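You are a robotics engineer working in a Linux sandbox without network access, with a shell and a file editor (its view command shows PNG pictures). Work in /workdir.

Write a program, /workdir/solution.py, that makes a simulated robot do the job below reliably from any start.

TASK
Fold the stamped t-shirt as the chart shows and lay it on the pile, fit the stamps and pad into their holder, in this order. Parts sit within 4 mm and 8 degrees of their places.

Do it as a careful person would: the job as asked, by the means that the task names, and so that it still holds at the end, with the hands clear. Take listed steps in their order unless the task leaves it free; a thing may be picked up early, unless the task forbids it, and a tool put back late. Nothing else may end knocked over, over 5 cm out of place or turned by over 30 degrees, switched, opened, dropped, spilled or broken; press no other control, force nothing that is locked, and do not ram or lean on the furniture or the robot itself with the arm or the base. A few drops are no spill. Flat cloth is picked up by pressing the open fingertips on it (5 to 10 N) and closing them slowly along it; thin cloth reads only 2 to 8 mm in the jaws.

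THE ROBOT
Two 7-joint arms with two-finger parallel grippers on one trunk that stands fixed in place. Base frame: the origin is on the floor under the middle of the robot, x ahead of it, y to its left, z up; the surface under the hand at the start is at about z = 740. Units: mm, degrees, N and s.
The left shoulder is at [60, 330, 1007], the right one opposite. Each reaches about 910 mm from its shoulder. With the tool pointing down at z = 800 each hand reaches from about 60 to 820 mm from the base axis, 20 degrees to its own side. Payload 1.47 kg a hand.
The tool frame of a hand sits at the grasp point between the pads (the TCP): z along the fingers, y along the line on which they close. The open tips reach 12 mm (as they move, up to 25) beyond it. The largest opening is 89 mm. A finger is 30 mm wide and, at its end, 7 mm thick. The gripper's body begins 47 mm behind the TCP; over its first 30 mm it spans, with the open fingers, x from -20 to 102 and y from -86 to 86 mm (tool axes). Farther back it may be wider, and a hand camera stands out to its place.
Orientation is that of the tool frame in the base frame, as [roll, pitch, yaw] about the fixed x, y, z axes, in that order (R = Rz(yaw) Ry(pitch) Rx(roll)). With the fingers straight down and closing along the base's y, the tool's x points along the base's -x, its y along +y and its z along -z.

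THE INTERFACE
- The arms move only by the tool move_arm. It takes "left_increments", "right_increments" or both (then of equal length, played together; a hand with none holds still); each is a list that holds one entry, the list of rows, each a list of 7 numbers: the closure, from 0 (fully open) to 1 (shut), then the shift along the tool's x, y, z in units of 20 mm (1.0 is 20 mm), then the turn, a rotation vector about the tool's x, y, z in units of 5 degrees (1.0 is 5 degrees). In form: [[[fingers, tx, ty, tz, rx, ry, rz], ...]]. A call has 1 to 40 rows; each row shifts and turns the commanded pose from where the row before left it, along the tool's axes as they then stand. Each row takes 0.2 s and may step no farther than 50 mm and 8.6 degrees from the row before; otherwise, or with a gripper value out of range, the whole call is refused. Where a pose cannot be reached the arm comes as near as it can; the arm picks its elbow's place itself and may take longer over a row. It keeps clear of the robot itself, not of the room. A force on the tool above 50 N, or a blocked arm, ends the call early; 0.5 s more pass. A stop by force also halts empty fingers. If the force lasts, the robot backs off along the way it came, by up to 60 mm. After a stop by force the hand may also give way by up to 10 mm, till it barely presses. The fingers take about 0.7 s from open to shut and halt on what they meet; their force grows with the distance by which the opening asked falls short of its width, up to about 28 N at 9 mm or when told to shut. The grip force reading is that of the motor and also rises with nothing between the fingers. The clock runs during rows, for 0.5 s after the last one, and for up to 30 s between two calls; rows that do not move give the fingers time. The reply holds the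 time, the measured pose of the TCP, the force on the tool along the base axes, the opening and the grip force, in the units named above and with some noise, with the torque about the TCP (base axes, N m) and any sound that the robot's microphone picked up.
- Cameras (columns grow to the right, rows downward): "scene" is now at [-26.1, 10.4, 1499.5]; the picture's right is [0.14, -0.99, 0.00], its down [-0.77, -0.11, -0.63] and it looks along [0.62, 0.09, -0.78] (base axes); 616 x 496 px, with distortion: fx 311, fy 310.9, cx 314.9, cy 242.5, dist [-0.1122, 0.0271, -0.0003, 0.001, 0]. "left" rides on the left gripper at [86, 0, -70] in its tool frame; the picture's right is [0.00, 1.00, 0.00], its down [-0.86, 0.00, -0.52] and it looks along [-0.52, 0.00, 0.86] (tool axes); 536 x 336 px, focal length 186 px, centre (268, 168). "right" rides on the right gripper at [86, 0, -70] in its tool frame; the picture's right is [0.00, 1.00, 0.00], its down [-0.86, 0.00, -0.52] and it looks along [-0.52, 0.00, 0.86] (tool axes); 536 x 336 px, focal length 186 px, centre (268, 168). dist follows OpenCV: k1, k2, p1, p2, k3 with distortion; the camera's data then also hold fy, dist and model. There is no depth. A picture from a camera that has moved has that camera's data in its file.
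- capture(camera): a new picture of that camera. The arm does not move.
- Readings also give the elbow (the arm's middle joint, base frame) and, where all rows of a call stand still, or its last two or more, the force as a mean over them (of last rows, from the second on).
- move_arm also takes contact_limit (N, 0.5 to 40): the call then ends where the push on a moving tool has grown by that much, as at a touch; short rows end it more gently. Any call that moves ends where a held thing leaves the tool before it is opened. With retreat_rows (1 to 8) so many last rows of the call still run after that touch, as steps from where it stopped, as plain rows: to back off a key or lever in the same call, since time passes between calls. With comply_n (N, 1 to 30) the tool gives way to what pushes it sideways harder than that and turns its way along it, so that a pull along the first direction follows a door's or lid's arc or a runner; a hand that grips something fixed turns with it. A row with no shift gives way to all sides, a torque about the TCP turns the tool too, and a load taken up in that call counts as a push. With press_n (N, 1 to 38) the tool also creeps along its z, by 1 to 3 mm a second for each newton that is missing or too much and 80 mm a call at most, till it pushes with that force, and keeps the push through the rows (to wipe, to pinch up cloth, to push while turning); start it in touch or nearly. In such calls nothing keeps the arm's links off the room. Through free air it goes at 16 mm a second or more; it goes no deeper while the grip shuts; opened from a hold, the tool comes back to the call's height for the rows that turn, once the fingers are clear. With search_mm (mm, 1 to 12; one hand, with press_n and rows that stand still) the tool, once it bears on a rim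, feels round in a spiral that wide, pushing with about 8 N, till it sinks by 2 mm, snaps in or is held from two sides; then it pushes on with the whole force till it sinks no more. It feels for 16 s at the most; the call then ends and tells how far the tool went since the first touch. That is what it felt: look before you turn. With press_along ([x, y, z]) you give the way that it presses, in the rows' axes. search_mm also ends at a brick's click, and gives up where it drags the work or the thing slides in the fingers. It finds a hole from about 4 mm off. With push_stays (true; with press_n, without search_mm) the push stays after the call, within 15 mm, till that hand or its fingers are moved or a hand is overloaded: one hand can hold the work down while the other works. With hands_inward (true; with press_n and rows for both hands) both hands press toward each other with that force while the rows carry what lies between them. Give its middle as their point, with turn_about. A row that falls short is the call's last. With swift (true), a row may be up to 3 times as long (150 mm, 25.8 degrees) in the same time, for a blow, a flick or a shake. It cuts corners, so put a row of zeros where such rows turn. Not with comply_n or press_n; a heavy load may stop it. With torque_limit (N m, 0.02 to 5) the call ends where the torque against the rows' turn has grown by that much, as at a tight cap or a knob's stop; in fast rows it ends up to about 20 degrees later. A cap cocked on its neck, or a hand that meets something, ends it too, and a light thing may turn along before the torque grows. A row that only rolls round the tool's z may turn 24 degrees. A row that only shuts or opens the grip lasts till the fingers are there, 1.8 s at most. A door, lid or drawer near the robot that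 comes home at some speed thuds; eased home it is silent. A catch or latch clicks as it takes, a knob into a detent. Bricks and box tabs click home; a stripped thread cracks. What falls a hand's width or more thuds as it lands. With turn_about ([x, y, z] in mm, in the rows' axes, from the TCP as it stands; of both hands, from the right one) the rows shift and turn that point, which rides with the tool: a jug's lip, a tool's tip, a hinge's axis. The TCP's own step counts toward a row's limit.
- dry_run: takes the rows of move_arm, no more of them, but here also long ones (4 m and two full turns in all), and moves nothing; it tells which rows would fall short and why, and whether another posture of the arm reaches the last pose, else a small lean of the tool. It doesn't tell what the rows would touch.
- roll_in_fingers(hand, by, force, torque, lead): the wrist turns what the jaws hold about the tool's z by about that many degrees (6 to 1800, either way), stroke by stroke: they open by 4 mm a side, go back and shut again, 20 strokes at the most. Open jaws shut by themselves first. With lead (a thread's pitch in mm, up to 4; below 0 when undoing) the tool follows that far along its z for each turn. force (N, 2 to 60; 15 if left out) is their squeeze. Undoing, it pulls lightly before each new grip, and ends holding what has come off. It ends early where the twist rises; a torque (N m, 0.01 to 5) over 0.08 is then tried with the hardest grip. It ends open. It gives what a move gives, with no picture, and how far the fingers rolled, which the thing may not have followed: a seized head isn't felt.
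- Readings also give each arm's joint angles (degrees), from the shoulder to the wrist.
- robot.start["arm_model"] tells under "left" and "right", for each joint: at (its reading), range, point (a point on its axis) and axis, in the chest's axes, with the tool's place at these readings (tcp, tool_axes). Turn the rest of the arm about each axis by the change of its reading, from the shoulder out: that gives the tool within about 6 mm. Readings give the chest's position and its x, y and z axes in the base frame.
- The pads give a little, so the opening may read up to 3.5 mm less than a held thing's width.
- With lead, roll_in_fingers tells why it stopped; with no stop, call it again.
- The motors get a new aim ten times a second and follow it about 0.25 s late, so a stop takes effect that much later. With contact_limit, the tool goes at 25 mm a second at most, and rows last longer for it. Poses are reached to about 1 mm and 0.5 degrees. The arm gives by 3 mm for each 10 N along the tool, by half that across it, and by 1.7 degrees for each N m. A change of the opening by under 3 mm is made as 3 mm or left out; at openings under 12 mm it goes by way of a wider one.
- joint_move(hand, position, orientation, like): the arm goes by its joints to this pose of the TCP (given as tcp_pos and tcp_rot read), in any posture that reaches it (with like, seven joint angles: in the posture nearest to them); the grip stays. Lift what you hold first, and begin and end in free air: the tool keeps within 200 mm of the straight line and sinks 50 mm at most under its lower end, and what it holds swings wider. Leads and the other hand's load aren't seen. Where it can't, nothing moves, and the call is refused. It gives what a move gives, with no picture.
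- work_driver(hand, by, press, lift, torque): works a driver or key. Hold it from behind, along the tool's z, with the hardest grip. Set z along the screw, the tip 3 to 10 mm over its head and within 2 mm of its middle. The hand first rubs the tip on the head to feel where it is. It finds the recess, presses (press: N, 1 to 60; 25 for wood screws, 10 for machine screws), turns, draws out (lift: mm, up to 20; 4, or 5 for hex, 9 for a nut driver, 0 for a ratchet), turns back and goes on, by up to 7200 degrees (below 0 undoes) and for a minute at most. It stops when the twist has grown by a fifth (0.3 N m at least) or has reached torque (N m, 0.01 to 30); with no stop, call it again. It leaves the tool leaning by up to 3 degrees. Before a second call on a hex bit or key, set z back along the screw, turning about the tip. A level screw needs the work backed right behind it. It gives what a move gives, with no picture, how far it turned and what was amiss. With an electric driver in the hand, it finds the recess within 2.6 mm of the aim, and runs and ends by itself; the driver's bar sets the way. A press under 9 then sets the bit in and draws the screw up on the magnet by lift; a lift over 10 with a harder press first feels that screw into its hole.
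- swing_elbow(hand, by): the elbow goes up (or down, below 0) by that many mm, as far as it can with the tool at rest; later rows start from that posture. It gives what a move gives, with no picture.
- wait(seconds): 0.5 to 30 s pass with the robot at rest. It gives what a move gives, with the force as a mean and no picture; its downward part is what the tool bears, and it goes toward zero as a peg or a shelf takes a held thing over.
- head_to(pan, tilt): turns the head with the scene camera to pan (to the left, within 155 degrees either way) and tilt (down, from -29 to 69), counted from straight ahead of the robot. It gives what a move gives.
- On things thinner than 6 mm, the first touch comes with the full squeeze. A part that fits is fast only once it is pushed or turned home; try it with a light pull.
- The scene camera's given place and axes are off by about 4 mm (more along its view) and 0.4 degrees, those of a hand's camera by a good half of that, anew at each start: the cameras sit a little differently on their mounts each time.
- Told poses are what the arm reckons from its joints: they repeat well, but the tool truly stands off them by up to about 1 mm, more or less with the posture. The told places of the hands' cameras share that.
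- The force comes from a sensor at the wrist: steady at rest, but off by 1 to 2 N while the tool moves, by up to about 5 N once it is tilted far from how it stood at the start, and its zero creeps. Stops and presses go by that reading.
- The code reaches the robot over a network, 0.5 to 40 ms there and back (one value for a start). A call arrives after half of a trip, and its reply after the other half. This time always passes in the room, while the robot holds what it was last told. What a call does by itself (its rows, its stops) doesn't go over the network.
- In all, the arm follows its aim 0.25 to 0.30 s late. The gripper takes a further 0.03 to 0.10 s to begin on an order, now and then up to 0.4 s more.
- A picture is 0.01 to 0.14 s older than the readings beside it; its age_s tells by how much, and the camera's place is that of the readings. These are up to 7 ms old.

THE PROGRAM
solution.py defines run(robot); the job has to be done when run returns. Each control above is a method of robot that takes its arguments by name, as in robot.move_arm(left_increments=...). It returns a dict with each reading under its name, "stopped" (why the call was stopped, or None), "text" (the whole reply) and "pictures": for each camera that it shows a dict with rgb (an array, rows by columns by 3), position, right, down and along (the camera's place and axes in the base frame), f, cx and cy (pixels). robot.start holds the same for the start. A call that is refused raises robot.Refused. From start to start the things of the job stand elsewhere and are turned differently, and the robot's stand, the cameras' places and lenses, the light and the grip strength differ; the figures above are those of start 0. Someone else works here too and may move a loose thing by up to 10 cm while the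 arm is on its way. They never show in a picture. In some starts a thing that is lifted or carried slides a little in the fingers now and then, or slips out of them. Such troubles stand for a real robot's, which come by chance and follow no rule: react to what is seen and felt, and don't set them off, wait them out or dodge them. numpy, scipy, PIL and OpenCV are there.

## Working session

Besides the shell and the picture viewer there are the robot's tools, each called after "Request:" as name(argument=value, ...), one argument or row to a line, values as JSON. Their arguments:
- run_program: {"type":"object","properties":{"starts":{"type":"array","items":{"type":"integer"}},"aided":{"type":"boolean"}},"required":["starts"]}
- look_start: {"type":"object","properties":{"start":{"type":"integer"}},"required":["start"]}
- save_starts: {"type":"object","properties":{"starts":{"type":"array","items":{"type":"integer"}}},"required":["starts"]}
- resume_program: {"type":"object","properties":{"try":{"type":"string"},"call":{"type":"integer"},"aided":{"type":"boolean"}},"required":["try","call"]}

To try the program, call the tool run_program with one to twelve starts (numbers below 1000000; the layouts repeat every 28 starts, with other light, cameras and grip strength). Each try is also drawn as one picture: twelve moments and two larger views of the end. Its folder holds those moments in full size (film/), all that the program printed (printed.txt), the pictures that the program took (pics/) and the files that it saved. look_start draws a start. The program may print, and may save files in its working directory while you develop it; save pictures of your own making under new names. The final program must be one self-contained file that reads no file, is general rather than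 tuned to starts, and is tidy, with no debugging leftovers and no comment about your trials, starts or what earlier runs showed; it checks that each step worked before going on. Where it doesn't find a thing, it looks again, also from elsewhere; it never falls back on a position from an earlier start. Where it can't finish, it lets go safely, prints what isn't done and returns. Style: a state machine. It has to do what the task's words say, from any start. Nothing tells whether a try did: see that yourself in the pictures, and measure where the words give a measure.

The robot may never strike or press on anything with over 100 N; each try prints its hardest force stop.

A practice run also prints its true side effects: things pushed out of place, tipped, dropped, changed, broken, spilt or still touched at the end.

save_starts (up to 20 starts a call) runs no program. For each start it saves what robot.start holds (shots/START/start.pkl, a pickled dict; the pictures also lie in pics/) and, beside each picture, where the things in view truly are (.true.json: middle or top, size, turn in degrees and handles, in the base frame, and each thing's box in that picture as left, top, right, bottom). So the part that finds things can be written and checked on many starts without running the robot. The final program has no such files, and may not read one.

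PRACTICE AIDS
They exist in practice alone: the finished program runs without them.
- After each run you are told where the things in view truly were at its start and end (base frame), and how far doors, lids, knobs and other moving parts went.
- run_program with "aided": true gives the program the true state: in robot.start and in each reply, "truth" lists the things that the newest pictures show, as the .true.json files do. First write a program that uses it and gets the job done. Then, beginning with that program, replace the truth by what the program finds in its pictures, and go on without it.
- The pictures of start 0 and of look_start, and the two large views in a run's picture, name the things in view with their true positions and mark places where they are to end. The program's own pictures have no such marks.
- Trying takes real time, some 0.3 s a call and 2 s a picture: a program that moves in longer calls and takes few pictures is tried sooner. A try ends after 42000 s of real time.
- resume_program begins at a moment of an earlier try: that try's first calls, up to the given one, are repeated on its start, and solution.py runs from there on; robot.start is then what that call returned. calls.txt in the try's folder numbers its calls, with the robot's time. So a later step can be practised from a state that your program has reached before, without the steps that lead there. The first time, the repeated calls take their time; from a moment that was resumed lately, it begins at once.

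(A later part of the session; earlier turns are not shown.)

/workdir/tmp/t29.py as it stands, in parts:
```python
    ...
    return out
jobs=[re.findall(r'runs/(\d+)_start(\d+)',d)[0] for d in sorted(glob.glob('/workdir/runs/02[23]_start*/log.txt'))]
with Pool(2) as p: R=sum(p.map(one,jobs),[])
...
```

```bash
cd /workdir && cat src/h_fold.py
```

```text
# ---------------------------------------------------------------- handling the shirt

PINCH_DEPTH = 20.0
ALL_LAYERS = 5.0
SLEEVE_SPAN = 415.0
ACROSS = {hand: 90.0 * SIDE[hand] for hand in HANDS}
EDGE_HOLD, EDGE_LEAN = 62.0, 9.0
SWING = ((94, 465), (47, 462), (0, 452), (35, 420), (58, 378), (88, 341))


def fold_line(along):
    """How far from the middle the sides are folded. The hem is made narrower, to lie hidden in the folded shirt."""
    return 84 + 0.028 * along


@dataclass(frozen=True)
class Pinch:
    """One finger stays on a point while the other sweeps up to it from a way. With no way, both close on it."""
    point: np.ndarray
    yaw: float
    way: np.ndarray = field(default_factory=lambda: np.zeros(2))
    opening: float = 40.0
    lean: np.ndarray = field(default_factory=lambda: np.zeros(2))

    def pose(self, hand, height, share=1.0):
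        opening = self.opening * share
        point = raised(self.point + self.way * max(opening, 4) / 2, TABLE + height - tips_short(self.opening))
        return squarely(hand, Pose(point, self.yaw, self.lean, opening))

    def deeper(self, by):
        return replace(self, point=self.point - by * self.way, opening=self.opening + 1.5 * by)

    def turned_over(self, way, radius, height, steps, slack):
        """The poses that turn the pinched flap over, about a line that lies this far along a way, and take up its slack."""
        rise = 0.8 * radius + 0.4 * slack
        return [Pose(raised(self.point + way * radius * (1 - math.cos(angle)),
                            TABLE + 4 + rise * math.sin(angle) + height * angle / math.pi), self.yaw, self.lean)
                for angle in np.linspace(0, math.pi, steps + 1)[1:]]


class Folder:
    """Spreads the shirt in the lane, folds it and lays it on the pile."""

    def __init__(self, arms, eyes, scene):
        self.arms, self.eyes, self.scene = arms, eyes, scene
        self.hem = self.packet = None
        self.misses = 0

    @property
    def room(self):
        return self.scene.table.room_for_shirt(self.scene.lane)

    def look(self, height=5):
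        return self.scene.shirt(self.scene.overview(self.scene.lane), TABLE + height)

    def look_closely(self, xy, height, half):
        view = self.scene.close_view(raised(xy, TABLE + height), 2 * half, hand=RIGHT)
        return self.scene.shirt(view, TABLE + height, Grid.around(xy, half, 2.0))

    def pinch(self, pinches, height=10, force=7):
        """Pinches the cloth, with a deeper bite after a miss. Gives the pinches at the points that the fingers hold."""
        arms = self.arms
        pinches = {hand: pinch.deeper(6 * min(self.misses, 2)) for hand, pinch in pinches.items()}
        nearest = min(pinch.point[0] for pinch in pinches.values())
        arms.rest(*(hand for hand in HANDS if hand not in pinches and arms.asked[hand] > 0))
        arms.travel({hand: pinch.pose(hand, height + 60 + 0.2 * (pinch.point[0] - nearest))
                     for hand, pinch in pinches.items()})
        arms.move({hand: [pinch.pose(hand, height)] for hand, pinch in pinches.items()})
        arms.move({hand: [pinch.pose(hand, height, share) for share in [1] * 7 + [0.8, 0.6, 0.4, 0.2, 0, 0]]
                   for hand, pinch in pinches.items()}, press_n=force)
        if min(arms.opening(hand) for hand in pinches) < 1.2:
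            self.misses += 1
            raise Trouble('a pinch missed the cloth')
        self.misses = 0
        return {hand: replace(pinch, point=arms.pose(hand).point[:2]) for hand, pinch in pinches.items()}

    def release(self, hands, way, opening=30):
        """Opens so that the finger over the trailing cloth stays still, and draws the hands off slowly."""
        ways = {hand: [self.arms.pose(hand).moved(raised(way * opening * share / 2, 0), opening=opening * share)
                       for share in (0.4, 0.7, 1, 1)] for hand in hands}
        self.arms.move({hand: way + [replace(way[-1], point=way[-1].at((0, 0, -50)))] for hand, way in ways.items()},
                       step=17)

    def abreast(self, half, places, step=40):
        """Takes both hands, side by side over the lane, through places (x, height)."""
        self.arms.move({hand: [Pose(np.array([x, self.scene.lane + SIDE[hand] * half, TABLE + height]), ACROSS[hand])
                               for x, height in places] for hand in HANDS}, step=step)

    def pinch_sleeve(self):
        """Takes the end that juts out of the heap with the right hand."""
        rough = max(self.look(30).tips(), key=lambda tip: tip.point @ heading(-40))
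        tips = self.look_closely(rough.inset(20), 25, 130).tips()
        tip = min(tips, key=lambda tip: length(tip.point - rough.point), default=rough)
        if length(tip.point - rough.point) > 45:
            raise Trouble('the shirt has been moved')
        pinches = [Pinch(tip.inset(22), bearing(tip.way) + 25 + turn, opening=45)
                   for turn in (0, 180, -20, 160, 20, 200, -45, 135, 45, 225, 90, 270)]
        pinches = [pinch for pinch in pinches if self.scene.table.allows(RIGHT, pinch.pose(RIGHT, 0))]
        if not pinches:
            raise Trouble('the sleeve is out of reach')
        self.pinch({RIGHT: pinches[0]}, height=14)
        self.scene.heap = None

    def trail(self):
        """Hangs the shirt from the right hand and trails it over the table. Gives the tip that trails last."""
        x, lane, start = self.scene.table.front + 170, self.scene.lane, self.arms.pose(RIGHT)
        self.arms.move({RIGHT: [start.moved([-20, 0, 130]), Pose(np.array([x, lane + 100, TABLE + 470]), -70)]})
        self.arms.move({RIGHT: [Pose(np.array([x, lane - 180, TABLE + 250]), -90)]}, step=35)
        tips = self.scene.shirt(self.eyes.look_toward(np.array([500.0, lane])), TABLE + 8).tips()
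        return max(tips, key=lambda tip: tip.point @ heading(85), default=None)

    def open_out(self):
        """Hangs the shirt between both hands by its sleeves and lays it down."""
        self.pinch_sleeve()
        tip = self.trail()
        if not tip:
            raise Trouble('the second sleeve was not found')
        self.pinch({LEFT: Pinch(tip.inset(12), ACROSS[LEFT], opening=45)})
        end = min(self.room - 100, self.scene.table.front + 390)
        start = max(end - 390, 280)
        self.arms.move({LEFT: [self.arms.pose(LEFT).lifted(130)], RIGHT: [self.arms.pose(RIGHT).lifted(30)]})
        self.abreast(SLEEVE_SPAN / 2, [(start + 20, 406), (start, 336), (end, 16)])
        self.release(HANDS, heading(0))

    @property
    def hidden(self):
        """How much of the shirt hangs over the table's edge, or nearly so."""
        return max(self.scene.table.front + 5 - self.hem.origin[0], 0)

    def on_table(self, cloth):
        return cloth.grid.xy[..., 0] > self.scene.table.front + 14

    def find_hem(self, cloth):
        """Finds the hem, and tells whether it lies as it was laid. One that hangs over the edge is not judged by sight."""
        laid = self.hem and cloth.hem(self.hem.shifted((0.7 * self.hidden, 0)))
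        if laid and self.hidden > 15:
            laid = laid.shifted((self.hem.origin[0] - laid.origin[0], 0))
        self.hem = laid or cloth.hem()
        return bool(laid)

    def hem_pinch(self, cloth, side):
        near = (self.hem.local(cloth.grid.xy)[..., 0] < 90 + self.hidden) & self.on_table(cloth)
        return self.hem.at(cloth.corner(self.hem, (-1, side), PINCH_DEPTH, near) + [5, 0])

    def flatten(self, cloth):
        """Hangs the shirt from the corners of its hem, swings its collar out ahead and lays it along the lane."""
        hem, front, half = self.hem, self.scene.table.front, HEM_WIDTH / 2 - PINCH_DEPTH
        held = self.pinch({hand: Pinch(self.hem_pinch(cloth, SIDE[hand]), hem.angle + ACROSS[hand], -hem.u) for hand in HANDS})
        tail = max(np.mean([hem.local(pinch.point)[0] for pinch in held.values()]) - 30, 0)
        far = min(self.room - 15, 800, front + 442)
        self.abreast(half, [(front + 170, 160), (far - 140, 380 - tail), (far - 140, 465 - tail)])
        self.arms.call('wait', seconds=1.0)
        self.abreast(half, [(far - back, height - tail) for back, height in SWING]
                     + [(far - 412 + tail, 20), (far - 425 + tail, 12)], step=49.5)
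        self.release(HANDS, heading(180))
        self.hem = Frame(np.array([far - 437, self.scene.lane]))

    def uncovered(self, cloth, width):
        """The area that the shirt leaves bare where its body should lie."""
        start = self.hidden + 15
        return cloth.missing(self.hem.shifted(((start + 380) / 2, 0)).at(rectangle(380 - start, width)))

    def lies_flat(self, cloth, slack):
        """Whether the whole body lies open along the lane."""
        return (self.uncovered(cloth, HEM_WIDTH - 40) < 100 * slack and cloth.ends(self.hem, 65)[1] > SHIRT_LENGTH - slack
                and abs(self.hem.angle) < 15 and abs(self.hem.origin[1] - self.scene.lane) < 50)

    def turn_over(self, pinches, way, radius, height, steps, slack=0):
        """Pinches a flap and turns it over along a way. The radius is reckoned from the point that a hand holds."""
        self.arms.move({hand: pinch.turned_over(way, radius(pinch.point), height, steps, slack)
                        for hand, pinch in self.pinch(pinches, height).items()}, step=42)
        self.release(pinches, way)

    def side_pinch(self, hand, point):
        side = SIDE[hand]
        return Pinch(point, side * max(side * self.hem.angle, side * azimuth(hand, point) + 10), side * self.hem.v)

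    def fold_side(self, cloth, hand):
        """Folds in what lies beyond the fold line on one hand's side. Tells whether there was anything."""
        hem, side, pinches = self.hem, SIDE[hand], {}
        along, across = np.moveaxis(hem.local(cloth.grid.xy), -1, 0)
        beyond = (side * across > fold_line(along) + 4) & self.on_table(cloth)
        for name, among, toward in ((hand, along > 240, 0.5), (OTHER[hand], along < 120 + self.hidden / 2, -1)):
            corner = cloth.corner(hem, (toward, side), PINCH_DEPTH, beyond & among)
            if corner is not None:
                pinch = self.side_pinch(hand, hem.at(corner + [0, -5 * side]))
                pinches[name] = pinch if name == hand else replace(pinch, yaw=hem.angle + 180)

        def radius(point):
            along, across = hem.local(point)
            return side * across - fold_line(along)

        if pinches:
            self.turn_over(pinches, -side * hem.v, radius, 10, 8)
        return bool(pinches)

    def tuck_in(self, cloth, hand):
        """Lays an end that juts out of the strip on one hand's side back onto it. Tells whether there was one."""
        side, places = SIDE[hand], np.arange(self.hidden + 120, 385, 6)
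        edge = cloth.edges(self.hem, places)[HANDS.index(hand)]
        jut = side * edge - fold_line(places)
        jut -= max(np.percentile(jut, 30), -3)
        if jut.max() < 15:
            return False
        point = self.hem.at((places[jut > jut.max() - 4].mean(), edge[jut.argmax()] - side * min(jut.max() - 3, 22)))
        self.turn_over({hand: self.side_pinch(hand, point)}, -side * self.hem.v, lambda _: 12 + jut.max(), 16, 6)
        return True

    @staticmethod
    def edge_pinches(frame, opening):
        """Both hands side by side on the near edge of the folded shirt, with their cameras turned outward."""
        return {hand: Pinch(frame.at((22, EDGE_HOLD * SIDE[hand])), frame.angle - ACROSS[hand], -frame.u, opening,
                            -EDGE_LEAN * SIDE[hand] * frame.v) for hand in HANDS}

    def fold_hem(self, cloth):
        """Brings the hem of the strip up to the collar. Tells whether it is up.

        A hem that hangs far over the edge is first drawn onto the table; the slack rises in an arch toward the middle.
        """
        hidden, far = self.hidden, cloth.ends(self.hem, 55)[1]
        strip = cloth.centred(self.hem, (hidden + 25, hidden + 50, far - 85, far - 55))
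        if hidden > 42:
            self.turn_over(self.edge_pinches(strip.shifted((hidden + 50, 0)), 40), strip.u, lambda _: hidden / 2 - 5, 18, 6)
            self.hem = strip.shifted((hidden, 0))
            return False
        near = cloth.ends(strip, 55)[0] if hidden < 15 else 0
        self.turn_over(self.edge_pinches(strip.shifted((max(near, hidden - 15) + 2, 0)), 43), strip.u,
                       lambda point: (near + far) / 2 - 11 - strip.local(point)[0], 18, 12, max(SHIRT_LENGTH - far + near, 0))
        self.packet = strip.shifted((far - 108, 0))
        return True

    def stack(self, packet_length):
        """Lifts the folded shirt by its fold and lays it the other side up on the pile."""
        spine, pile = self.packet.shifted((-packet_length / 2, 0)), self.scene.pile.frame
        pinches = self.pinch(self.edge_pinches(spine.shifted((14, 0)), 62), height=22, force=8)
        if min(self.arms.opening(hand) for hand in HANDS) < ALL_LAYERS:
            self.release(HANDS, -spine.u, 44)
            pinches = self.pinch(self.edge_pinches(spine.shifted((22, 0)), 70), height=22, force=10)
        asides = {hand: spine.local(pinch.point)[1] for hand, pinch in pinches.items()}

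        def sweep(frame, places, step):
            self.arms.move({hand: [Pose(raised(frame.at((along, asides[hand])), TABLE + height),
                                        frame.angle - ACROSS[hand], -EDGE_LEAN * SIDE[hand] * frame.v)
                                   for along, height in places] for hand in HANDS}, step=step)

        edge, hang = Frame(pile.at((packet_length / 2, 0)), pile.angle + 180), PILE.height + packet_length
        sweep(spine, [(30, 60), (30, hang + 4)], 30)
        sweep(edge, [(-45, hang + 20), (-45, hang - 25)], 30)
        sweep(edge, [(60, hang - 65), (150, PILE.height + 70), (packet_length - 22, PILE.height + 14)], 25)
        self.release(HANDS, edge.u, 44)
```

```bash
cd /workdir && cat tmp/t13.py | head -60; cat tmp/t21.py | head -50; cat dev/x2.py; cat dev/log.py | head -120
```

```text
# t13.py run cell pattern#k,... starts : rectified views in the hem's frame
import sys; sys.path.insert(0,'/workdir/dev')
from lib import *
run=sys.argv[1]; cell=float(sys.argv[2]); cs=[]
for pat in sys.argv[3].split(','):
  for s in sys.argv[4:]:
    try: n=calls(run,s,pat.split('#')[0]+'.* PIC ')[int(pat.split('#')[1])]
    except IndexError: cs.append(np.zeros((2,2,3),np.uint8)); continue
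    v=rview(run,s,n); d=state(run,s,n); hem=S.Frame(*d['hem']) if d['hem'] else S.Frame(np.array([d['table'][0],d['lane']]))
    cv=Canvas(v,S.Grid((-30,-230),(470,230),cell,hem),745); cv.text(f'{s}:{n}',0,(0,0,255)); cs.append(cv)
sheet(cs,len(sys.argv)-4)
# t21.py run cell cols pattern#k starts : the stack in the frame of the top slab (true, or believed if unaided), collar up
import sys; sys.path.insert(0,'/workdir/dev')
from lib import *
run=sys.argv[1]; cell=float(sys.argv[2]); cols=int(sys.argv[3]); cs=[]
for pat in sys.argv[4].split(','):
  for s in sys.argv[5:]:
    try: n=calls(run,s,pat.split('#')[0]+'.* PIC ')[int(pat.split('#')[1])]
    except IndexError: continue
    f=None
    if os.path.exists(f'/workdir/runs/{run}_start{s}/truth.jsonl'):
      for l in open(f'/workdir/runs/{run}_start{s}/truth.jsonl'):
        x=json.loads(l)
        if x['n']>n: break
        sl=[t for t in x['things'] if t['name']=='folded t-shirt']
        if len(sl)==2: t=max(sl,key=lambda t:t['centre'][2]); f=S.Frame(np.array(t['centre'][:2]),t['yaw']+90)
    if f is None: p=state(run,s,n+1)['pile']; f=S.Frame(p[1],p[2])
    cv=Canvas(rview(run,s,n),S.Grid((-155,-135),(155,135),cell,f),795); cv.poly(f.at(S.rectangle(229,189)),(255,0,0)); cv.text(f'{s}:{n}',0,(0,0,255)); cs.append(cv)
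sheet(cs,cols)

CAP = 8000; MOST = {'FLATTEN': 5, 'OPEN_OUT': 2, 'FOLD_SIDES': 6, 'FOLD_HEM': 3, 'STACK': 2, 'RETURN_PILE': 9, 'FIT': 14, 'CLEAR': 12}
def finish(job):
    job.scene.overview(job.scene.lane - 100)


import sys, time, json, pickle, traceback, copy, base64, zlib
T0 = time.time()
def LOG(*a):
    with open('log.txt', 'a') as f: print(*a, file=f)
def r0(x): return np.round(np.asarray(x, float)).astype(int).tolist()
class Spy:
    def __init__(s, robot): s.r = robot; s.start = robot.start; s.Refused = robot.Refused; s.n = 0; s.t = robot.start['t']; s.keep(robot.start)
    def keep(s, r):
        if r.get('truth'):
            with open('truth.jsonl', 'a') as f: f.write(json.dumps({'n': s.n, 'things': r['truth']}) + '\n')
    def __getattr__(s, k):
        def call(**kw):
            s.n += 1; f = sys._getframe(1); who = []
            while f and len(who) < 4:
                if f.f_code.co_name not in ('call', 'follow', 'move', 'run', '<module>', 'look', 'wrapped') and f.f_globals is globals(): who.append(f.f_code.co_name)
                f = f.f_back
            who = '<'.join(who)
            try: r = getattr(s.r, k)(**kw)
            except s.Refused as e:
                LOG(s.n, who, k, 'REFUSED', e); raise
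            if k == 'dry_run':
                LOG(s.n, who, 'DRY', r['text'][:300].replace('\n', ' ')); return r
            s.keep(r)
            if k == 'capture':
                t = [x for x in r.get('truth') or [] if 'own_corners' in x]
                LOG(s.n, who, 'PIC', kw['camera'], *([r0(t[0]['own_corners']), 'neck', r0(t[0]['neck']), 'top', t[0]['top_z']] if t and 'neck' in t[0] else []))
            else:
                s.t = r['t']; hands = [h for h in HANDS if h + '_increments' in kw or kw.get('hand') == h]
                LOG(s.n, who, k if k != 'move_arm' else len(kw[hands[0] + '_increments'][0]), f"t{r['t']:.0f} R{time.time() - T0:.0f}",
                    *[f"{h[0]}{r0(r[h + '_tcp_pos'])} j{r0(r[h + '_joint angles'])[2::2]} o{r[h + '_opening']} F{r0(r[h + '_contact_force'])}" for h in hands], 'STOP ' + str(r['stopped'])[:90] if r['stopped'] else '')
                if 'short' in r['text'] or 'reach' in r['text'] or 'near as' in r['text']: LOG('  ..', [l[:300] for l in r['text'].split('\n') if 'short' in l or 'reach' in l or 'near as' in l])
            return r
        return call
def snapshot(job):
    sights = [(z, w, [((v.camera, {k: x for k, x in v.picture.items() if k != 'rgb'}), p) for v, p in vs]) for z, w, vs in job.eyes.sightings]
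    item = lambda i: i and (i.shape.name, i.frame.origin, i.frame.angle, i.foot)
    fr = lambda f: f and (f.origin, f.angle)
    sc = job.scene; t = sc.table
    return dict(mounts=job.eyes.mounts, colours=job.eyes.colours, sights=sights, heights=[((v.camera, {k: x for k, x in v.picture.items() if k != 'rgb'}), z) for v, z in job.eyes.heights],
                table=t and (t.front, t.left, t.right, fr(t.chart), t.chart_width, np.packbits(t.spare)), lane=sc.lane, heap=sc.heap,
                holder=item(sc.holder), pile=item(sc.pile), parts=[item(i) for i in sc.parts.values()], fitted=[s.name for s in sc.fitted],
                homes=[item(i) for i in sc.homes.values()], hem=fr(job.folder.hem), packet=fr(job.folder.packet), cover=sc.cover,
                asked=job.arms.asked, resting=job.arms.resting, job={k: v for k, v in vars(job).items() if isinstance(v, (bool, int, float, list))})
def restore(job, d):
    shapes = {s.name: s for s in (*PARTS, HOLDER, PILE)}
    item = lambda i: i and Item(shapes[i[0]], Frame(i[1], i[2]), i[3])
    fr = lambda f: f and Frame(*f)
    e, sc = job.eyes, job.scene; e.mounts, e.colours = d['mounts'], d['colours']; e.heights = [(View(c, p, e.mounts[c]), z) for (c, p), z in d.get('heights', [])]
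    e.sightings = [(z, w, [(View(c, p, e.mounts[c]), px) for (c, p), px in vs]) for z, w, vs in d['sights']]
    t = d['table']; sc.table = Table(t[0], t[1], t[2], fr(t[3]), t[4], np.unpackbits(t[5])[:ROOM.shape[0] * ROOM.shape[1]].reshape(ROOM.shape) > 0)
    sc.lane, sc.heap, sc.holder, sc.pile = d['lane'], d['heap'], item(d['holder']), item(d['pile'])
    sc.parts = {i.shape: i for i in map(item, d['parts'])}; sc.fitted = {shapes[n] for n in d['fitted']}; sc.homes = {i.shape: i for i in map(item, d['homes'])}
    job.folder.hem, job.folder.packet, sc.cover = fr(d['hem']), fr(d['packet']), d.get('cover')
    vars(job).update(d['job']); job.arms.asked = d['asked']; job.arms.resting = d['resting']; job.arms.clearance = sc.table.chart_gap
def watched(job, spy):
    def wrapper(state, step):
        def wrapped():
            LOG('==', state.name, 'call', spy.n, 't', round(spy.t)); pickle.dump((state.name, snapshot(job)), open(f'state_{spy.n}.pkl', 'wb'))
            if state.name in STOP or time.time() - T0 > CAP or job.visits[state] > MOST.get(state.name, 99): finish(job); raise Enough
            try: return step()
            except Trouble as e:
                LOG('!! TROUBLE', e); raise
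        return wrapped
    for state in LIMITS: setattr(job, state.name.lower(), wrapper(state, getattr(job, state.name.lower())))
def traced(cls, name, show):
    f = getattr(cls, name)
    def wrapped(*a, **k):
        r = f(*a, **k)
        try: LOG('  ..', name, show(r, *a))
        except Exception as e: LOG('  ..', name, 'log error', e)
        return r
    setattr(cls, name, wrapped)
FR = lambda f: f and f'({f.origin[0]:.1f},{f.origin[1]:.1f},{f.angle:.1f})'
IT = lambda i: i and i.shape.name.split()[0] + FR(i.frame)
traced(Carrier, 'sight', lambda r, *a: IT(r))
traced(Carrier, 'plan', lambda r, s, i, g, p: r and (IT(i), IT(r[1]), r[0].hand, r[0].closing, r[0].lean))
traced(Scene, 'name_part', lambda r, *a: IT(r))
traced(Carrier, 'lower', lambda r, *a: round(r, 1))
traced(Scene, 'sight_pile', lambda r, *a: IT(r))
traced(Scene, 'survey', lambda r, s: (r0([s.table.front, s.table.left, s.table.room_for_shirt(s.lane) - s.table.front, s.lane]), IT(s.holder), IT(s.pile), [IT(i) for i in s.parts.values()]))
traced(Cloth, 'hem', lambda r, *a: FR(r))
traced(Cloth, 'packet', lambda r, *a: (FR(r[0]), r0(r[1])))
traced(Cloth, 'tips', lambda r, *a: [(r0(t.point), round(bearing(t.way)), round(float(t.bulk), 2)) for t in r])
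traced(Cloth, 'centred', lambda r, *a: FR(r))
traced(Slider, 'shove', lambda r, s, p, f: ([(x.hand, x.side, x.flip, x.lean) for x in p.values()], FR(f[0]), FR(f[-1])))
traced(Carrier, 'feel_seat', lambda r, s, i: (i.shape.name, bool(r), round(s.scene.parts[i.shape].foot, 1)))
RESUME = None; STOP = (); CAP = 7000; MOST = {}
class Enough(Exception): pass
def finish(job): pass
def prepare(job): pass
def run(robot):
    spy = Spy(robot)
    if RESUME:
        name, d = pickle.loads(zlib.decompress(base64.b64decode(RESUME[min(RESUME, key=lambda t: abs(t - robot.start['t']))])))
        spy.start = dict(robot.start); spy.start.update(robot.wait(seconds=0.5)); spy.start['pictures'] = {}; spy.n = 1
    job = Job(spy); prepare(job); watched(job, spy)
    try:
        if RESUME: restore(job, d); job.run(State[name])
        else: job.run()
    except Enough: pass
    except Exception:
        LOG(traceback.format_exc()); print(traceback.format_exc()[-500:])
    LOG('== END t', spy.t, 'real', round(time.time() - T0))
```

```bash
cd /workdir && cat src/i_job.py; diff tmp/src_023/h_fold.py src/h_fold.py | head -80
```

```text
# ---------------------------------------------------------------- the job

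class State(Enum):
    SURVEY = 'find the things of the job'
    CLEAR = 'clear the work zone'
    OPEN_OUT = 'open the shirt out'
    FLATTEN = 'spread the shirt face down'
    FOLD_SIDES = 'fold the sides and sleeves in'
    FOLD_HEM = 'fold the hem up to the collar'
    FETCH_PILE = 'draw the pile up'
    STACK = 'lay the shirt on the pile'
    INSPECT = 'check the shirt on the pile'
    RETURN_PILE = 'put the pile back'
    RETURN_HOLDER = 'put the holder back'
    FIT = 'fit the stamps and the pad'
    FEEL = 'check that stamps and pad sit in their wells'
    DONE = 'nothing'


# How often a state may be entered, and where to go on from it after that.
LIMITS = {
    State.SURVEY: (3, State.DONE),
    State.CLEAR: (18, State.RETURN_HOLDER),
    State.OPEN_OUT: (4, State.RETURN_HOLDER),
    State.FLATTEN: (8, State.RETURN_HOLDER),
    State.FOLD_SIDES: (10, State.RETURN_HOLDER),
    State.FOLD_HEM: (4, State.RETURN_HOLDER),
    State.FETCH_PILE: (6, State.RETURN_PILE),
    State.STACK: (3, State.RETURN_PILE),
    State.INSPECT: (4, State.RETURN_PILE),
    State.RETURN_PILE: (14, State.RETURN_HOLDER),
    State.RETURN_HOLDER: (8, State.FIT),
    State.FIT: (24, State.DONE),
    State.FEEL: (4, State.DONE),
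}


class Job:
    """The state machine. Each state looks first, does one step if one is needed and names the next state."""

    def __init__(self, robot):
        self.arms = Arms(robot)
        self.eyes = Eyes(self.arms)
        self.scene = Scene(self.arms, self.eyes)
        self.carrier = Carrier(self.arms, self.eyes, self.scene)
        self.slider = Slider(self.arms, self.scene)
        self.folder = Folder(self.arms, self.eyes, self.scene)
        self.visits = dict.fromkeys(State, 0)
        self.undone = []
        self.tries = dict.fromkeys((HOLDER, *PARTS), 0)

    def run(self, state=State.SURVEY):
        while state is not State.DONE:
            self.visits[state] += 1
            limit, following = LIMITS[state]
            if self.visits[state] > limit:
                self.undone.append(state.value)
                state = following
                continue
            try:
                self.arms.rest(*(hand for hand in HANDS if self.arms.askew(hand) > 80))
                state = getattr(self, state.name.lower())()
            except Trouble as trouble:
                print(f'Trying to {state.value}: {trouble}')
                with contextlib.suppress(Trouble):
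                    self.arms.let_go()
        with contextlib.suppress(Trouble):
            self.arms.rest(*HANDS)
        print('Not done: ' + ', '.join(self.undone) if self.undone else 'Done.')

    def survey(self):
        self.scene.survey()
        return State.CLEAR

    def next_of(self, things):
        """The thing that was tried least often, so that one that fails does not hold up the others."""
        item = min(things, key=lambda item: self.tries[item.shape])
        self.tries[item.shape] += 1
        return item

    def clear(self):
        scene = self.scene
        scene.find_lost()
        things = [item for item in (scene.holder, *scene.parts.values()) if scene.in_zone(item.outline).any()]
        if not things:
            return State.OPEN_OUT
        self.carrier.set_aside(self.next_of(things), ROOM.grown(scene.in_zone(ROOM.xy), 8))
        return State.CLEAR

    def open_out(self):
        self.folder.hem = None
        self.folder.open_out()
        return State.FLATTEN

    def flatten(self):
        folder = self.folder
        cloth = folder.look()
        laid = folder.find_hem(cloth)
        if not folder.hem:
            return State.OPEN_OUT
        if laid and folder.lies_flat(cloth, slack=10 + 9 * self.visits[State.FLATTEN]):
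            folder.hem = cloth.centred(folder.hem, np.linspace(folder.hidden + 40, 220, 8))
            return State.FOLD_SIDES
        folder.flatten(cloth)
        return State.FLATTEN

    def fold_sides(self):
        folder = self.folder
        cloth = folder.look()
        if folder.uncovered(cloth, 120) > 2500:
            return State.FLATTEN
        if any(step(cloth, hand) for step in (folder.fold_side, folder.tuck_in) for hand in HANDS):
            return State.FOLD_SIDES
        return State.FOLD_HEM

    def fold_hem(self):
        return State.FETCH_PILE if self.folder.fold_hem(self.folder.look()) else State.FOLD_HEM

    def fetch_pile(self):
        scene = self.scene
        station = Frame(np.array([max(scene.table.front + 115, 440), self.folder.packet.origin[1] - 215]), 180)
        if scene.sight_pile().frame.near(station, 35, 12):
            return State.STACK
        self.slider.draw(station)
        return State.FETCH_PILE

    def stack(self):
        folder = self.folder
        folder.packet, size = folder.look_closely(folder.packet.origin, 20, 175).packet(folder.packet)
        if np.abs(size - [PILE_LENGTH, PILE_WIDTH]).max() > 55:
            raise Trouble('the folded shirt is not of the size of the pile')
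        folder.stack(size[0])
        return State.INSPECT

    def inspect(self):
        if not self.scene.sight_stack():
            self.undone.append('lay the shirt square on the pile')
        return State.RETURN_PILE

    def return_pile(self):
        scene = self.scene
        if PILE not in scene.homes:
            return State.RETURN_HOLDER
        pile, home = scene.sight_pile().frame, scene.homes[PILE].frame
        if scene.cover and (stroke := self.slider.next_stroke(home)):
            self.slider.shove(*stroke)
        elif not scene.cover and not pile.near(home, 22, 14):
            self.slider.draw(home)
        else:
            return State.RETURN_HOLDER
        return State.RETURN_PILE

    def return_holder(self):
        self.scene.find_lost()
        holder = self.scene.holder
        if holder.frame.near(self.scene.home(holder).frame, 15, 8):
            return State.FIT
        self.carrier.bring(holder, self.scene.home(holder))
        return State.RETURN_HOLDER

    def fit(self):
        scene = self.scene
        scene.find_lost()
        scene.check_wells()
        loose = [item for shape, item in scene.parts.items() if shape not in scene.fitted]
        if not loose:
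            return State.FEEL if len(scene.fitted) == len(PARTS) else State.FIT
        item = self.next_of(loose)
        if item.foot > TABLE and self.carrier.feel_seat(item):
            scene.fitted.add(item.shape)
        else:
            self.carrier.bring(scene.parts[item.shape], scene.well(item.shape))
        return State.FIT

    def feel(self):
        scene = self.scene
        scene.fitted = {shape for shape in PARTS if self.carrier.feel_seat(scene.well(shape))}
        return State.DONE if len(scene.fitted) == len(PARTS) else State.FIT


def run(robot):
    Job(robot).run()
7c7
< EDGE_HOLD, EDGE_LEAN = 65.0, 9.0
---
> EDGE_HOLD, EDGE_LEAN = 62.0, 9.0
13c13
<     return 86 + 0.028 * along
---
>     return 84 + 0.028 * along
30,31c30,35
<     def turned_over(self, way, radius, height, steps):
<         """The poses that turn the pinched flap over, about a line that lies this far along a way."""
---
>     def deeper(self, by):
>         return replace(self, point=self.point - by * self.way, opening=self.opening + 1.5 * by)
> 
>     def turned_over(self, way, radius, height, steps, slack):
>         """The poses that turn the pinched flap over, about a line that lies this far along a way, and take up its slack."""
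>         rise = 0.8 * radius + 0.4 * slack
33c37
<                             TABLE + 4 + 0.8 * radius * math.sin(angle) + height * angle / math.pi), self.yaw, self.lean)
---
>                             TABLE + 4 + rise * math.sin(angle) + height * angle / math.pi), self.yaw, self.lean)
42a47
>         self.misses = 0
56c61
<         """Pinches the cloth. Gives the pinches at the points that the fingers truly hold."""
---
>         """Pinches the cloth, with a deeper bite after a miss. Gives the pinches at the points that the fingers hold."""
57a63
>         pinches = {hand: pinch.deeper(6 * min(self.misses, 2)) for hand, pinch in pinches.items()}
63c69
<         arms.move({hand: [pinch.pose(hand, height, share) for share in (1, 1, 1, 1, 0.8, 0.6, 0.4, 0.2, 0, 0)]
---
>         arms.move({hand: [pinch.pose(hand, height, share) for share in [1] * 7 + [0.8, 0.6, 0.4, 0.2, 0, 0]]
65a72
>             self.misses += 1
66a74
>         self.misses = 0
160c168
<     def turn_over(self, pinches, way, radius, height, steps):
---
>     def turn_over(self, pinches, way, radius, height, steps, slack=0):
162c170
<         self.arms.move({hand: pinch.turned_over(way, radius(pinch.point), height, steps)
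---
>         self.arms.move({hand: pinch.turned_over(way, radius(pinch.point), height, steps, slack)
208c216,219
<         """Brings the hem of the strip up to the collar, or first onto the table if it hangs. Tells whether it is up."""
---
>         """Brings the hem of the strip up to the collar. Tells whether it is up.
> 
>         A hem that hangs far over the edge is first drawn onto the table; the slack rises in an arch toward the middle.
>         """
211,215c222,224
<         near = cloth.ends(strip, 55)[0] if hidden < 15 else 0
<         pinches = self.edge_pinches(strip.shifted((max(near, hidden - 15), 0)), 40)
<         if hidden > 32:
<             self.turn_over(pinches, strip.u, lambda _: hidden / 2 + 12, 18, 6)
<             self.hem = strip.shifted((hidden + 10, 0))
---
>         if hidden > 42:
>             self.turn_over(self.edge_pinches(strip.shifted((hidden + 50, 0)), 40), strip.u, lambda _: hidden / 2 - 5, 18, 6)
>             self.hem = strip.shifted((hidden, 0))
217c226,228
<         self.turn_over(pinches, strip.u, lambda point: (near + far) / 2 - 11 - strip.local(point)[0], 18, 12)
---
>         near = cloth.ends(strip, 55)[0] if hidden < 15 else 0
>         self.turn_over(self.edge_pinches(strip.shifted((max(near, hidden - 15) + 2, 0)), 43), strip.u,
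>                        lambda point: (near + far) / 2 - 11 - strip.local(point)[0], 18, 12, max(SHIRT_LENGTH - far + near, 0))
```

```bash
cd /workdir && python3 tmp/t13.py 024 1.6 'fold_hem#-1,look_closely<stack#0,inspect#-1' 460 488 456 474 467 468 2>&1 | tail -3; for r in 022 023 024; do echo $r; grep -H 'pinch<stack<stack.* 1[03] t' runs/${r}_start*/log.txt | cut -c1-200 | sed 's/runs\///; s/\/log.txt//; s/pinch<stack<stack//; s/ j\[[^]]*\]//g'; done
```

```text
022
022_start396:210  10 t422 R5352 l[537, -5, 774] o8.0 F[-2, 0, 8] r[543, -131, 773] o7.1 F[-2, 1, 8] 
022_start398:167  10 t319 R3769 l[587, 3, 774] o7.1 F[-2, 0, 8] r[583, -121, 773] o8.8 F[-3, 0, 8] 
022_start400:131 travel< 13 t248 R3490 l[414, 65, 842] o61.4 F[0, 0, 0] r[412, -66, 844] o62.9 F[0, 0, 0] 
022_start400:133  10 t253 R3631 l[444, 60, 773] o6.7 F[-2, 0, 8] r[442, -64, 774] o7.8 F[-3, 1, 8] 
022_start402:167  10 t318 R3782 l[541, -2, 774] o7.6 F[-2, 1, 8] r[538, -125, 773] o7.6 F[-3, 1, 8] 
022_start403:160  10 t298 R3716 l[591, -4, 773] o7.5 F[-2, 0, 9] r[585, -128, 773] o7.5 F[-2, 1, 8] 
022_start404:151  10 t280 R3772 l[415, 65, 773] o6.4 F[-3, -1, 7] r[411, -60, 776] o8.0 F[-2, 0, 9] 
022_start405:155  10 t313 R3928 l[577, 9, 774] o7.6 F[-3, 1, 9] r[584, -113, 772] o8.0 F[-2, 0, 8] 
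022_start409:177  10 t337 R4072 l[599, 3, 773] o8.8 F[-1, 0, 8] r[599, -121, 774] o8.4 F[-2, 1, 9] 
022_start413:141  10 t275 R3859 l[432, 109, 773] o8.4 F[-2, -1, 10] r[430, -18, 774] o7.6 F[-2, 0, 8] 
022_start416:249  10 t440 R4426 l[538, -34, 774] o8.1 F[-2, 0, 8] r[545, -158, 773] o8.1 F[-1, 0, 7] 
022_start417:228  10 t423 R4156 l[541, 10, 774] o7.2 F[-2, -1, 8] r[546, -112, 772] o9.2 F[-2, 0, 8] 
023
023_start421:162  10 t308 R3828 l[494, 72, 773] o7.7 F[-3, 0, 9] r[493, -59, 774] o7.1 F[-3, 0, 9] 
023_start422:170  10 t324 R3891 l[575, 4, 773] o7.0 F[-2, 0, 8] r[571, -127, 774] o7.4 F[-2, 1, 9] 
023_start425:129  10 t253 R3622 l[527, 9, 773] o7.2 F[0, -1, 8] r[530, -121, 773] o6.7 F[-2, 0, 8] 
023_start434:182  10 t348 R4169 l[536, 14, 774] o7.2 F[-1, -1, 7] r[539, -116, 775] o7.2 F[-3, 0, 9] 
023_start436:180  10 t329 R3965 l[462, 67, 774] o6.5 F[-3, 0, 9] r[466, -65, 774] o7.9 F[-1, 0, 7] 
023_start438:146  10 t275 R3678 l[544, 10, 773] o7.5 F[-2, 0, 9] r[549, -120, 773] o7.1 F[-3, 0, 9] 
023_start443:150  10 t295 R3917 l[474, 10, 773] o7.7 F[-2, 0, 7] r[478, -120, 773] o8.3 F[-3, 0, 9] 
024
024_start452:241  13 t503 R7014 l[534, -31, 774] o7.6 F[-1, -1, 10] r[532, -156, 773] o8.8 F[-3, 0, 10] 
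024_start456:134 travel< 13 t272 R4123 l[414, 66, 844] o62.4 F[0, 0, 0] r[406, -66, 842] o61.9 F[0, 0, 0] 
024_start456:136  13 t276 R4355 l[443, 61, 773] o7.2 F[-2, 0, 10] r[435, -64, 775] o7.9 F[-3, 0, 9] 
024_start457:160  13 t321 R4684 l[532, 0, 773] o7.6 F[-3, 0, 9] r[532, -123, 774] o6.8 F[-2, 1, 10] 
024_start460:157  13 t314 R5102 l[408, 58, 773] o8.0 F[-3, -1, 10] r[416, -66, 775] o9.2 F[-2, 0, 8] 
024_start463:146  13 t287 R4358 l[459, 48, 773] o7.2 F[-3, -1, 10] r[464, -75, 772] o8.5 F[-2, 1, 9] 
024_start467:187 travel< 13 t370 R4861 l[496, 67, 842] o61.9 F[0, 0, 0] r[499, -63, 843] o61.9 F[-1, 0, -1] 
024_start467:189  13 t375 R5160 l[526, 64, 774] o7.3 F[-3, -1, 10] r[528, -58, 772] o7.6 F[-3, 1, 9] 
024_start468:175  13 t329 R4494 l[425, 85, 774] o7.2 F[-2, 0, 10] r[430, -40, 772] o7.2 F[-2, 0, 8] 
024_start470:178  13 t344 R4604 l[533, 11, 773] o7.2 F[0, 2, 9] r[536, -112, 773] o7.6 F[-2, 0, 9] 
024_start471:143  13 t286 R5039 l[498, -6, 773] o7.2 F[-2, 0, 9] r[489, -128, 773] o7.6 F[-2, 1, 10] 
024_start474:172  13 t328 R4653 l[493, 58, 773] o9.1 F[-3, -1, 11] r[492, -64, 773] o8.3 F[-3, 0, 10] 
024_start475:183  13 t367 R4772 l[588, -3, 773] o7.7 F[-3, 1, 9] r[592, -126, 774] o8.3 F[-1, 0, 8] 
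024_start488:160  13 t309 R4815 l[419, 68, 773] o6.8 F[-2, 0, 9] r[422, -58, 773] o7.2 F[-3, 0, 9] 
```

View /workdir/tmp/a.png

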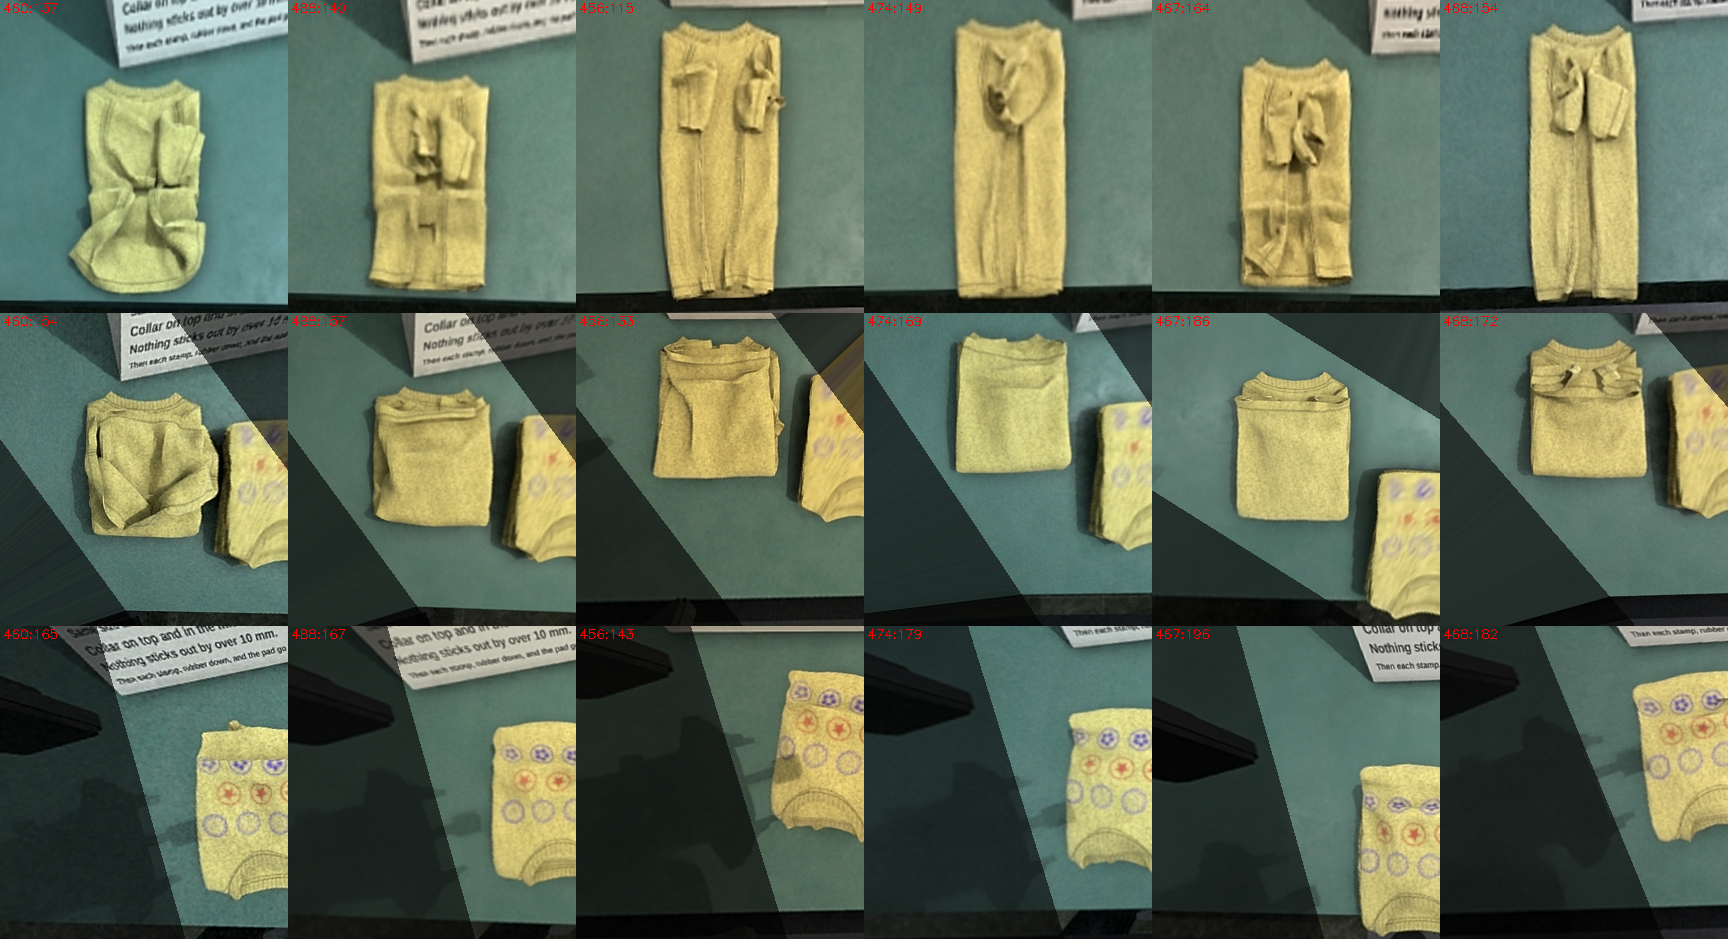

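```bash
cd /workdir && python3 tmp/t21.py 023 0.85 4 'inspect#-1' 421 422 425 434 436 438 443 2>&1 | tail -3; cp tmp/a.png tmp/b.png; python3 tmp/t21.py 024 0.85 4 'inspect#-1' 460 488 471 467 452 456 474 468 470 463 475 457 2>&1 | tail -3; grep -A22 '== STACK' runs/024_start456/log.txt | cut -c1-260 | sed 's/ j\[[^]]*\]//g'; grep -A22 '== STACK' runs/023_start421/log.txt | cut -c1-260 | sed 's/ j\[[^]]*\]//g'
```

```text
== STACK call 131 t 266
132 travel<close_view<look_closely<stack 6 t268 R4111 r[514, -8, 1027] o88.8 F[0, 0, 0] 
133 close_view<look_closely<stack PIC right [[606, -18, 745], [615, 11, 743], [541, 57, 751], [492, -81, 765]] neck [607, 0, 742] top 785.0
  .. centred (511.6,-5.3,-3.2)
  .. packet ('(509.4,-5.2,-3.2)', [210, 184])
134 travel<pinch<stack<stack 13 t272 R4123 l[414, 66, 844] o62.4 F[0, 0, 0] r[406, -66, 842] o61.9 F[0, 0, 0] 
135 pinch<stack<stack 2 t273 R4147 l[413, 66, 782] o62.4 F[0, 0, -1] r[406, -65, 782] o61.9 F[0, -1, 0] 
136 pinch<stack<stack 13 t276 R4355 l[443, 61, 773] o7.2 F[-2, 0, 10] r[435, -64, 775] o7.9 F[-3, 0, 9] 
137 sweep<stack<stack 9 t279 R4543 l[438, 61, 1012] o7.2 F[0, 0, -2] r[432, -64, 1013] o7.9 F[0, 0, 0] 
138 sweep<stack<stack 11 t282 R4708 l[303, -147, 990] o7.2 F[0, 0, -2] r[292, -272, 990] o7.9 F[0, 0, 0] 
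139 sweep<stack<stack 13 t285 R4954 l[535, -168, 819] o7.2 F[-1, 1, 2] r[525, -292, 820] o7.9 F[-3, 0, 5] 
140 release<stack<stack 7 t287 R5074 l[557, -161, 866] o44.4 F[0, 0, 0] r[545, -302, 868] o44.4 F[0, 0, 0] 
== INSPECT call 140 t 287
141 travel<rest<close_view<sight_stack 16 t292 R5085 l[171, 730, 905] o44.4 F[0, 0, -1] 
142 travel<close_view<sight_stack<inspect 5 t293 R5089 r[446, -224, 1038] o88.8 F[0, 0, 0] 
143 close_view<sight_stack<inspect PIC right [[359, -230, 791], [363, -177, 791], [426, -146, 791], [433, -299, 790]] neck [351, -184, 784] top 817.0
== RETURN_PILE call 143 t 293
144 travel<close_view<sight_pile<return_pile 3 t295 R5094 r[448, -225, 1038] o88.8 F[0, 0, 0] 
145 close_view<sight_pile<return_pile PIC right [[359, -230, 791], [363, -177, 791], [426, -146, 791], [433, -299, 790]] neck [351, -184, 784] top 817.0
  .. sight_pile pile(448.0,-220.8,174.5)
146 travel<shove<return_pile 20 t301 R5113 l[461, -82, 828] o88.8 F[0, 0, -1] r[434, -359, 829] o88.8 F[0, 0, 0] 
147 shove<return_pile 3 t303 R5119 l[460, -83, 759] o88.8 F[0, 0, -1] r[435, -358, 759] o88.8 F[0, 0, 0] 
148 shove<return_pile 16 t307 R5287 l[348, -178, 760] o88.8 F[-3, 2, -1] r[549, -265, 761] o88.8 F[4, -1, 0] 
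== STACK call 157 t 298
158 travel<close_view<look_closely<stack 6 t300 R3666 r[572, 7, 1028] o88.7 F[0, 0, 0] 
159 close_view<look_closely<stack PIC right [[647, -18, 744], [642, 31, 750], [618, 48, 751], [586, 16, 758]] neck [672, 2, 742] top 773.0
  .. centred (565.7,4.9,-0.6)
  .. packet ('(565.1,4.9,-0.6)', [211, 180])
160 travel<pinch<stack<stack 15 t305 R3679 l[466, 75, 842] o62.4 F[0, 0, 0] r[464, -64, 841] o62.4 F[0, 0, -1] 
161 pinch<stack<stack 2 t306 R3692 l[465, 75, 782] o62.7 F[0, 0, 1] r[463, -62, 782] o62.7 F[0, 0, 0] 
162 pinch<stack<stack 10 t308 R3828 l[494, 72, 773] o7.7 F[-3, 0, 9] r[493, -59, 774] o7.1 F[-3, 0, 9] 
163 sweep<stack<stack 9 t312 R3974 l[491, 73, 1016] o7.1 F[0, 0, 0] r[490, -59, 1015] o6.8 F[0, 0, -1] 
164 sweep<stack<stack 13 t315 R4114 l[287, -152, 990] o7.1 F[0, 0, 0] r[294, -282, 989] o6.8 F[0, 0, -1] 
165 sweep<stack<stack 13 t318 R4261 l[522, -141, 820] o7.7 F[-1, 0, 3] r[529, -272, 820] o6.8 F[-1, 0, 3] 
166 release<stack<stack 7 t320 R4324 l[544, -131, 867] o43.5 F[-1, 0, 0] r[551, -279, 868] o44.0 F[0, 0, -1] 
== INSPECT call 166 t 320
167 travel<rest<close_view<sight_stack 16 t324 R4334 l[169, 729, 905] o43.5 F[0, 0, 0] 
168 travel<close_view<sight_stack<inspect 5 t325 R4338 r[441, -213, 1038] o88.7 F[0, 0, 0] 
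169 close_view<sight_stack<inspect PIC right [[378, -257, 788], [389, -185, 794], [386, -179, 795], [407, -207, 793]] neck [321, -216, 779] top 817.0
== RETURN_PILE call 169 t 325
170 travel<close_view<sight_pile<return_pile 3 t327 R4342 r[442, -212, 1038] o88.7 F[0, 0, 0] 
171 close_view<sight_pile<return_pile PIC right [[378, -257, 788], [389, -185, 794], [386, -179, 795], [407, -207, 793]] neck [321, -216, 779] top 817.0
  .. sight_pile pile(441.6,-210.2,-177.5)
172 travel<shove<return_pile 16 t332 R4354 l[436, -70, 828] o88.7 F[0, 0, 0] r[448, -349, 829] o88.7 F[0, 0, 0] 
173 shove<return_pile 3 t334 R4358 l[435, -73, 760] o88.7 F[0, 0, 0] r[448, -349, 759] o88.7 F[0, 0, -1] 
174 shove<return_pile 16 t337 R4455 l[545, -118, 759] o88.7 F[-1, 0, 0] r[339, -304, 760] o88.7 F[1, 0, 0] 
```

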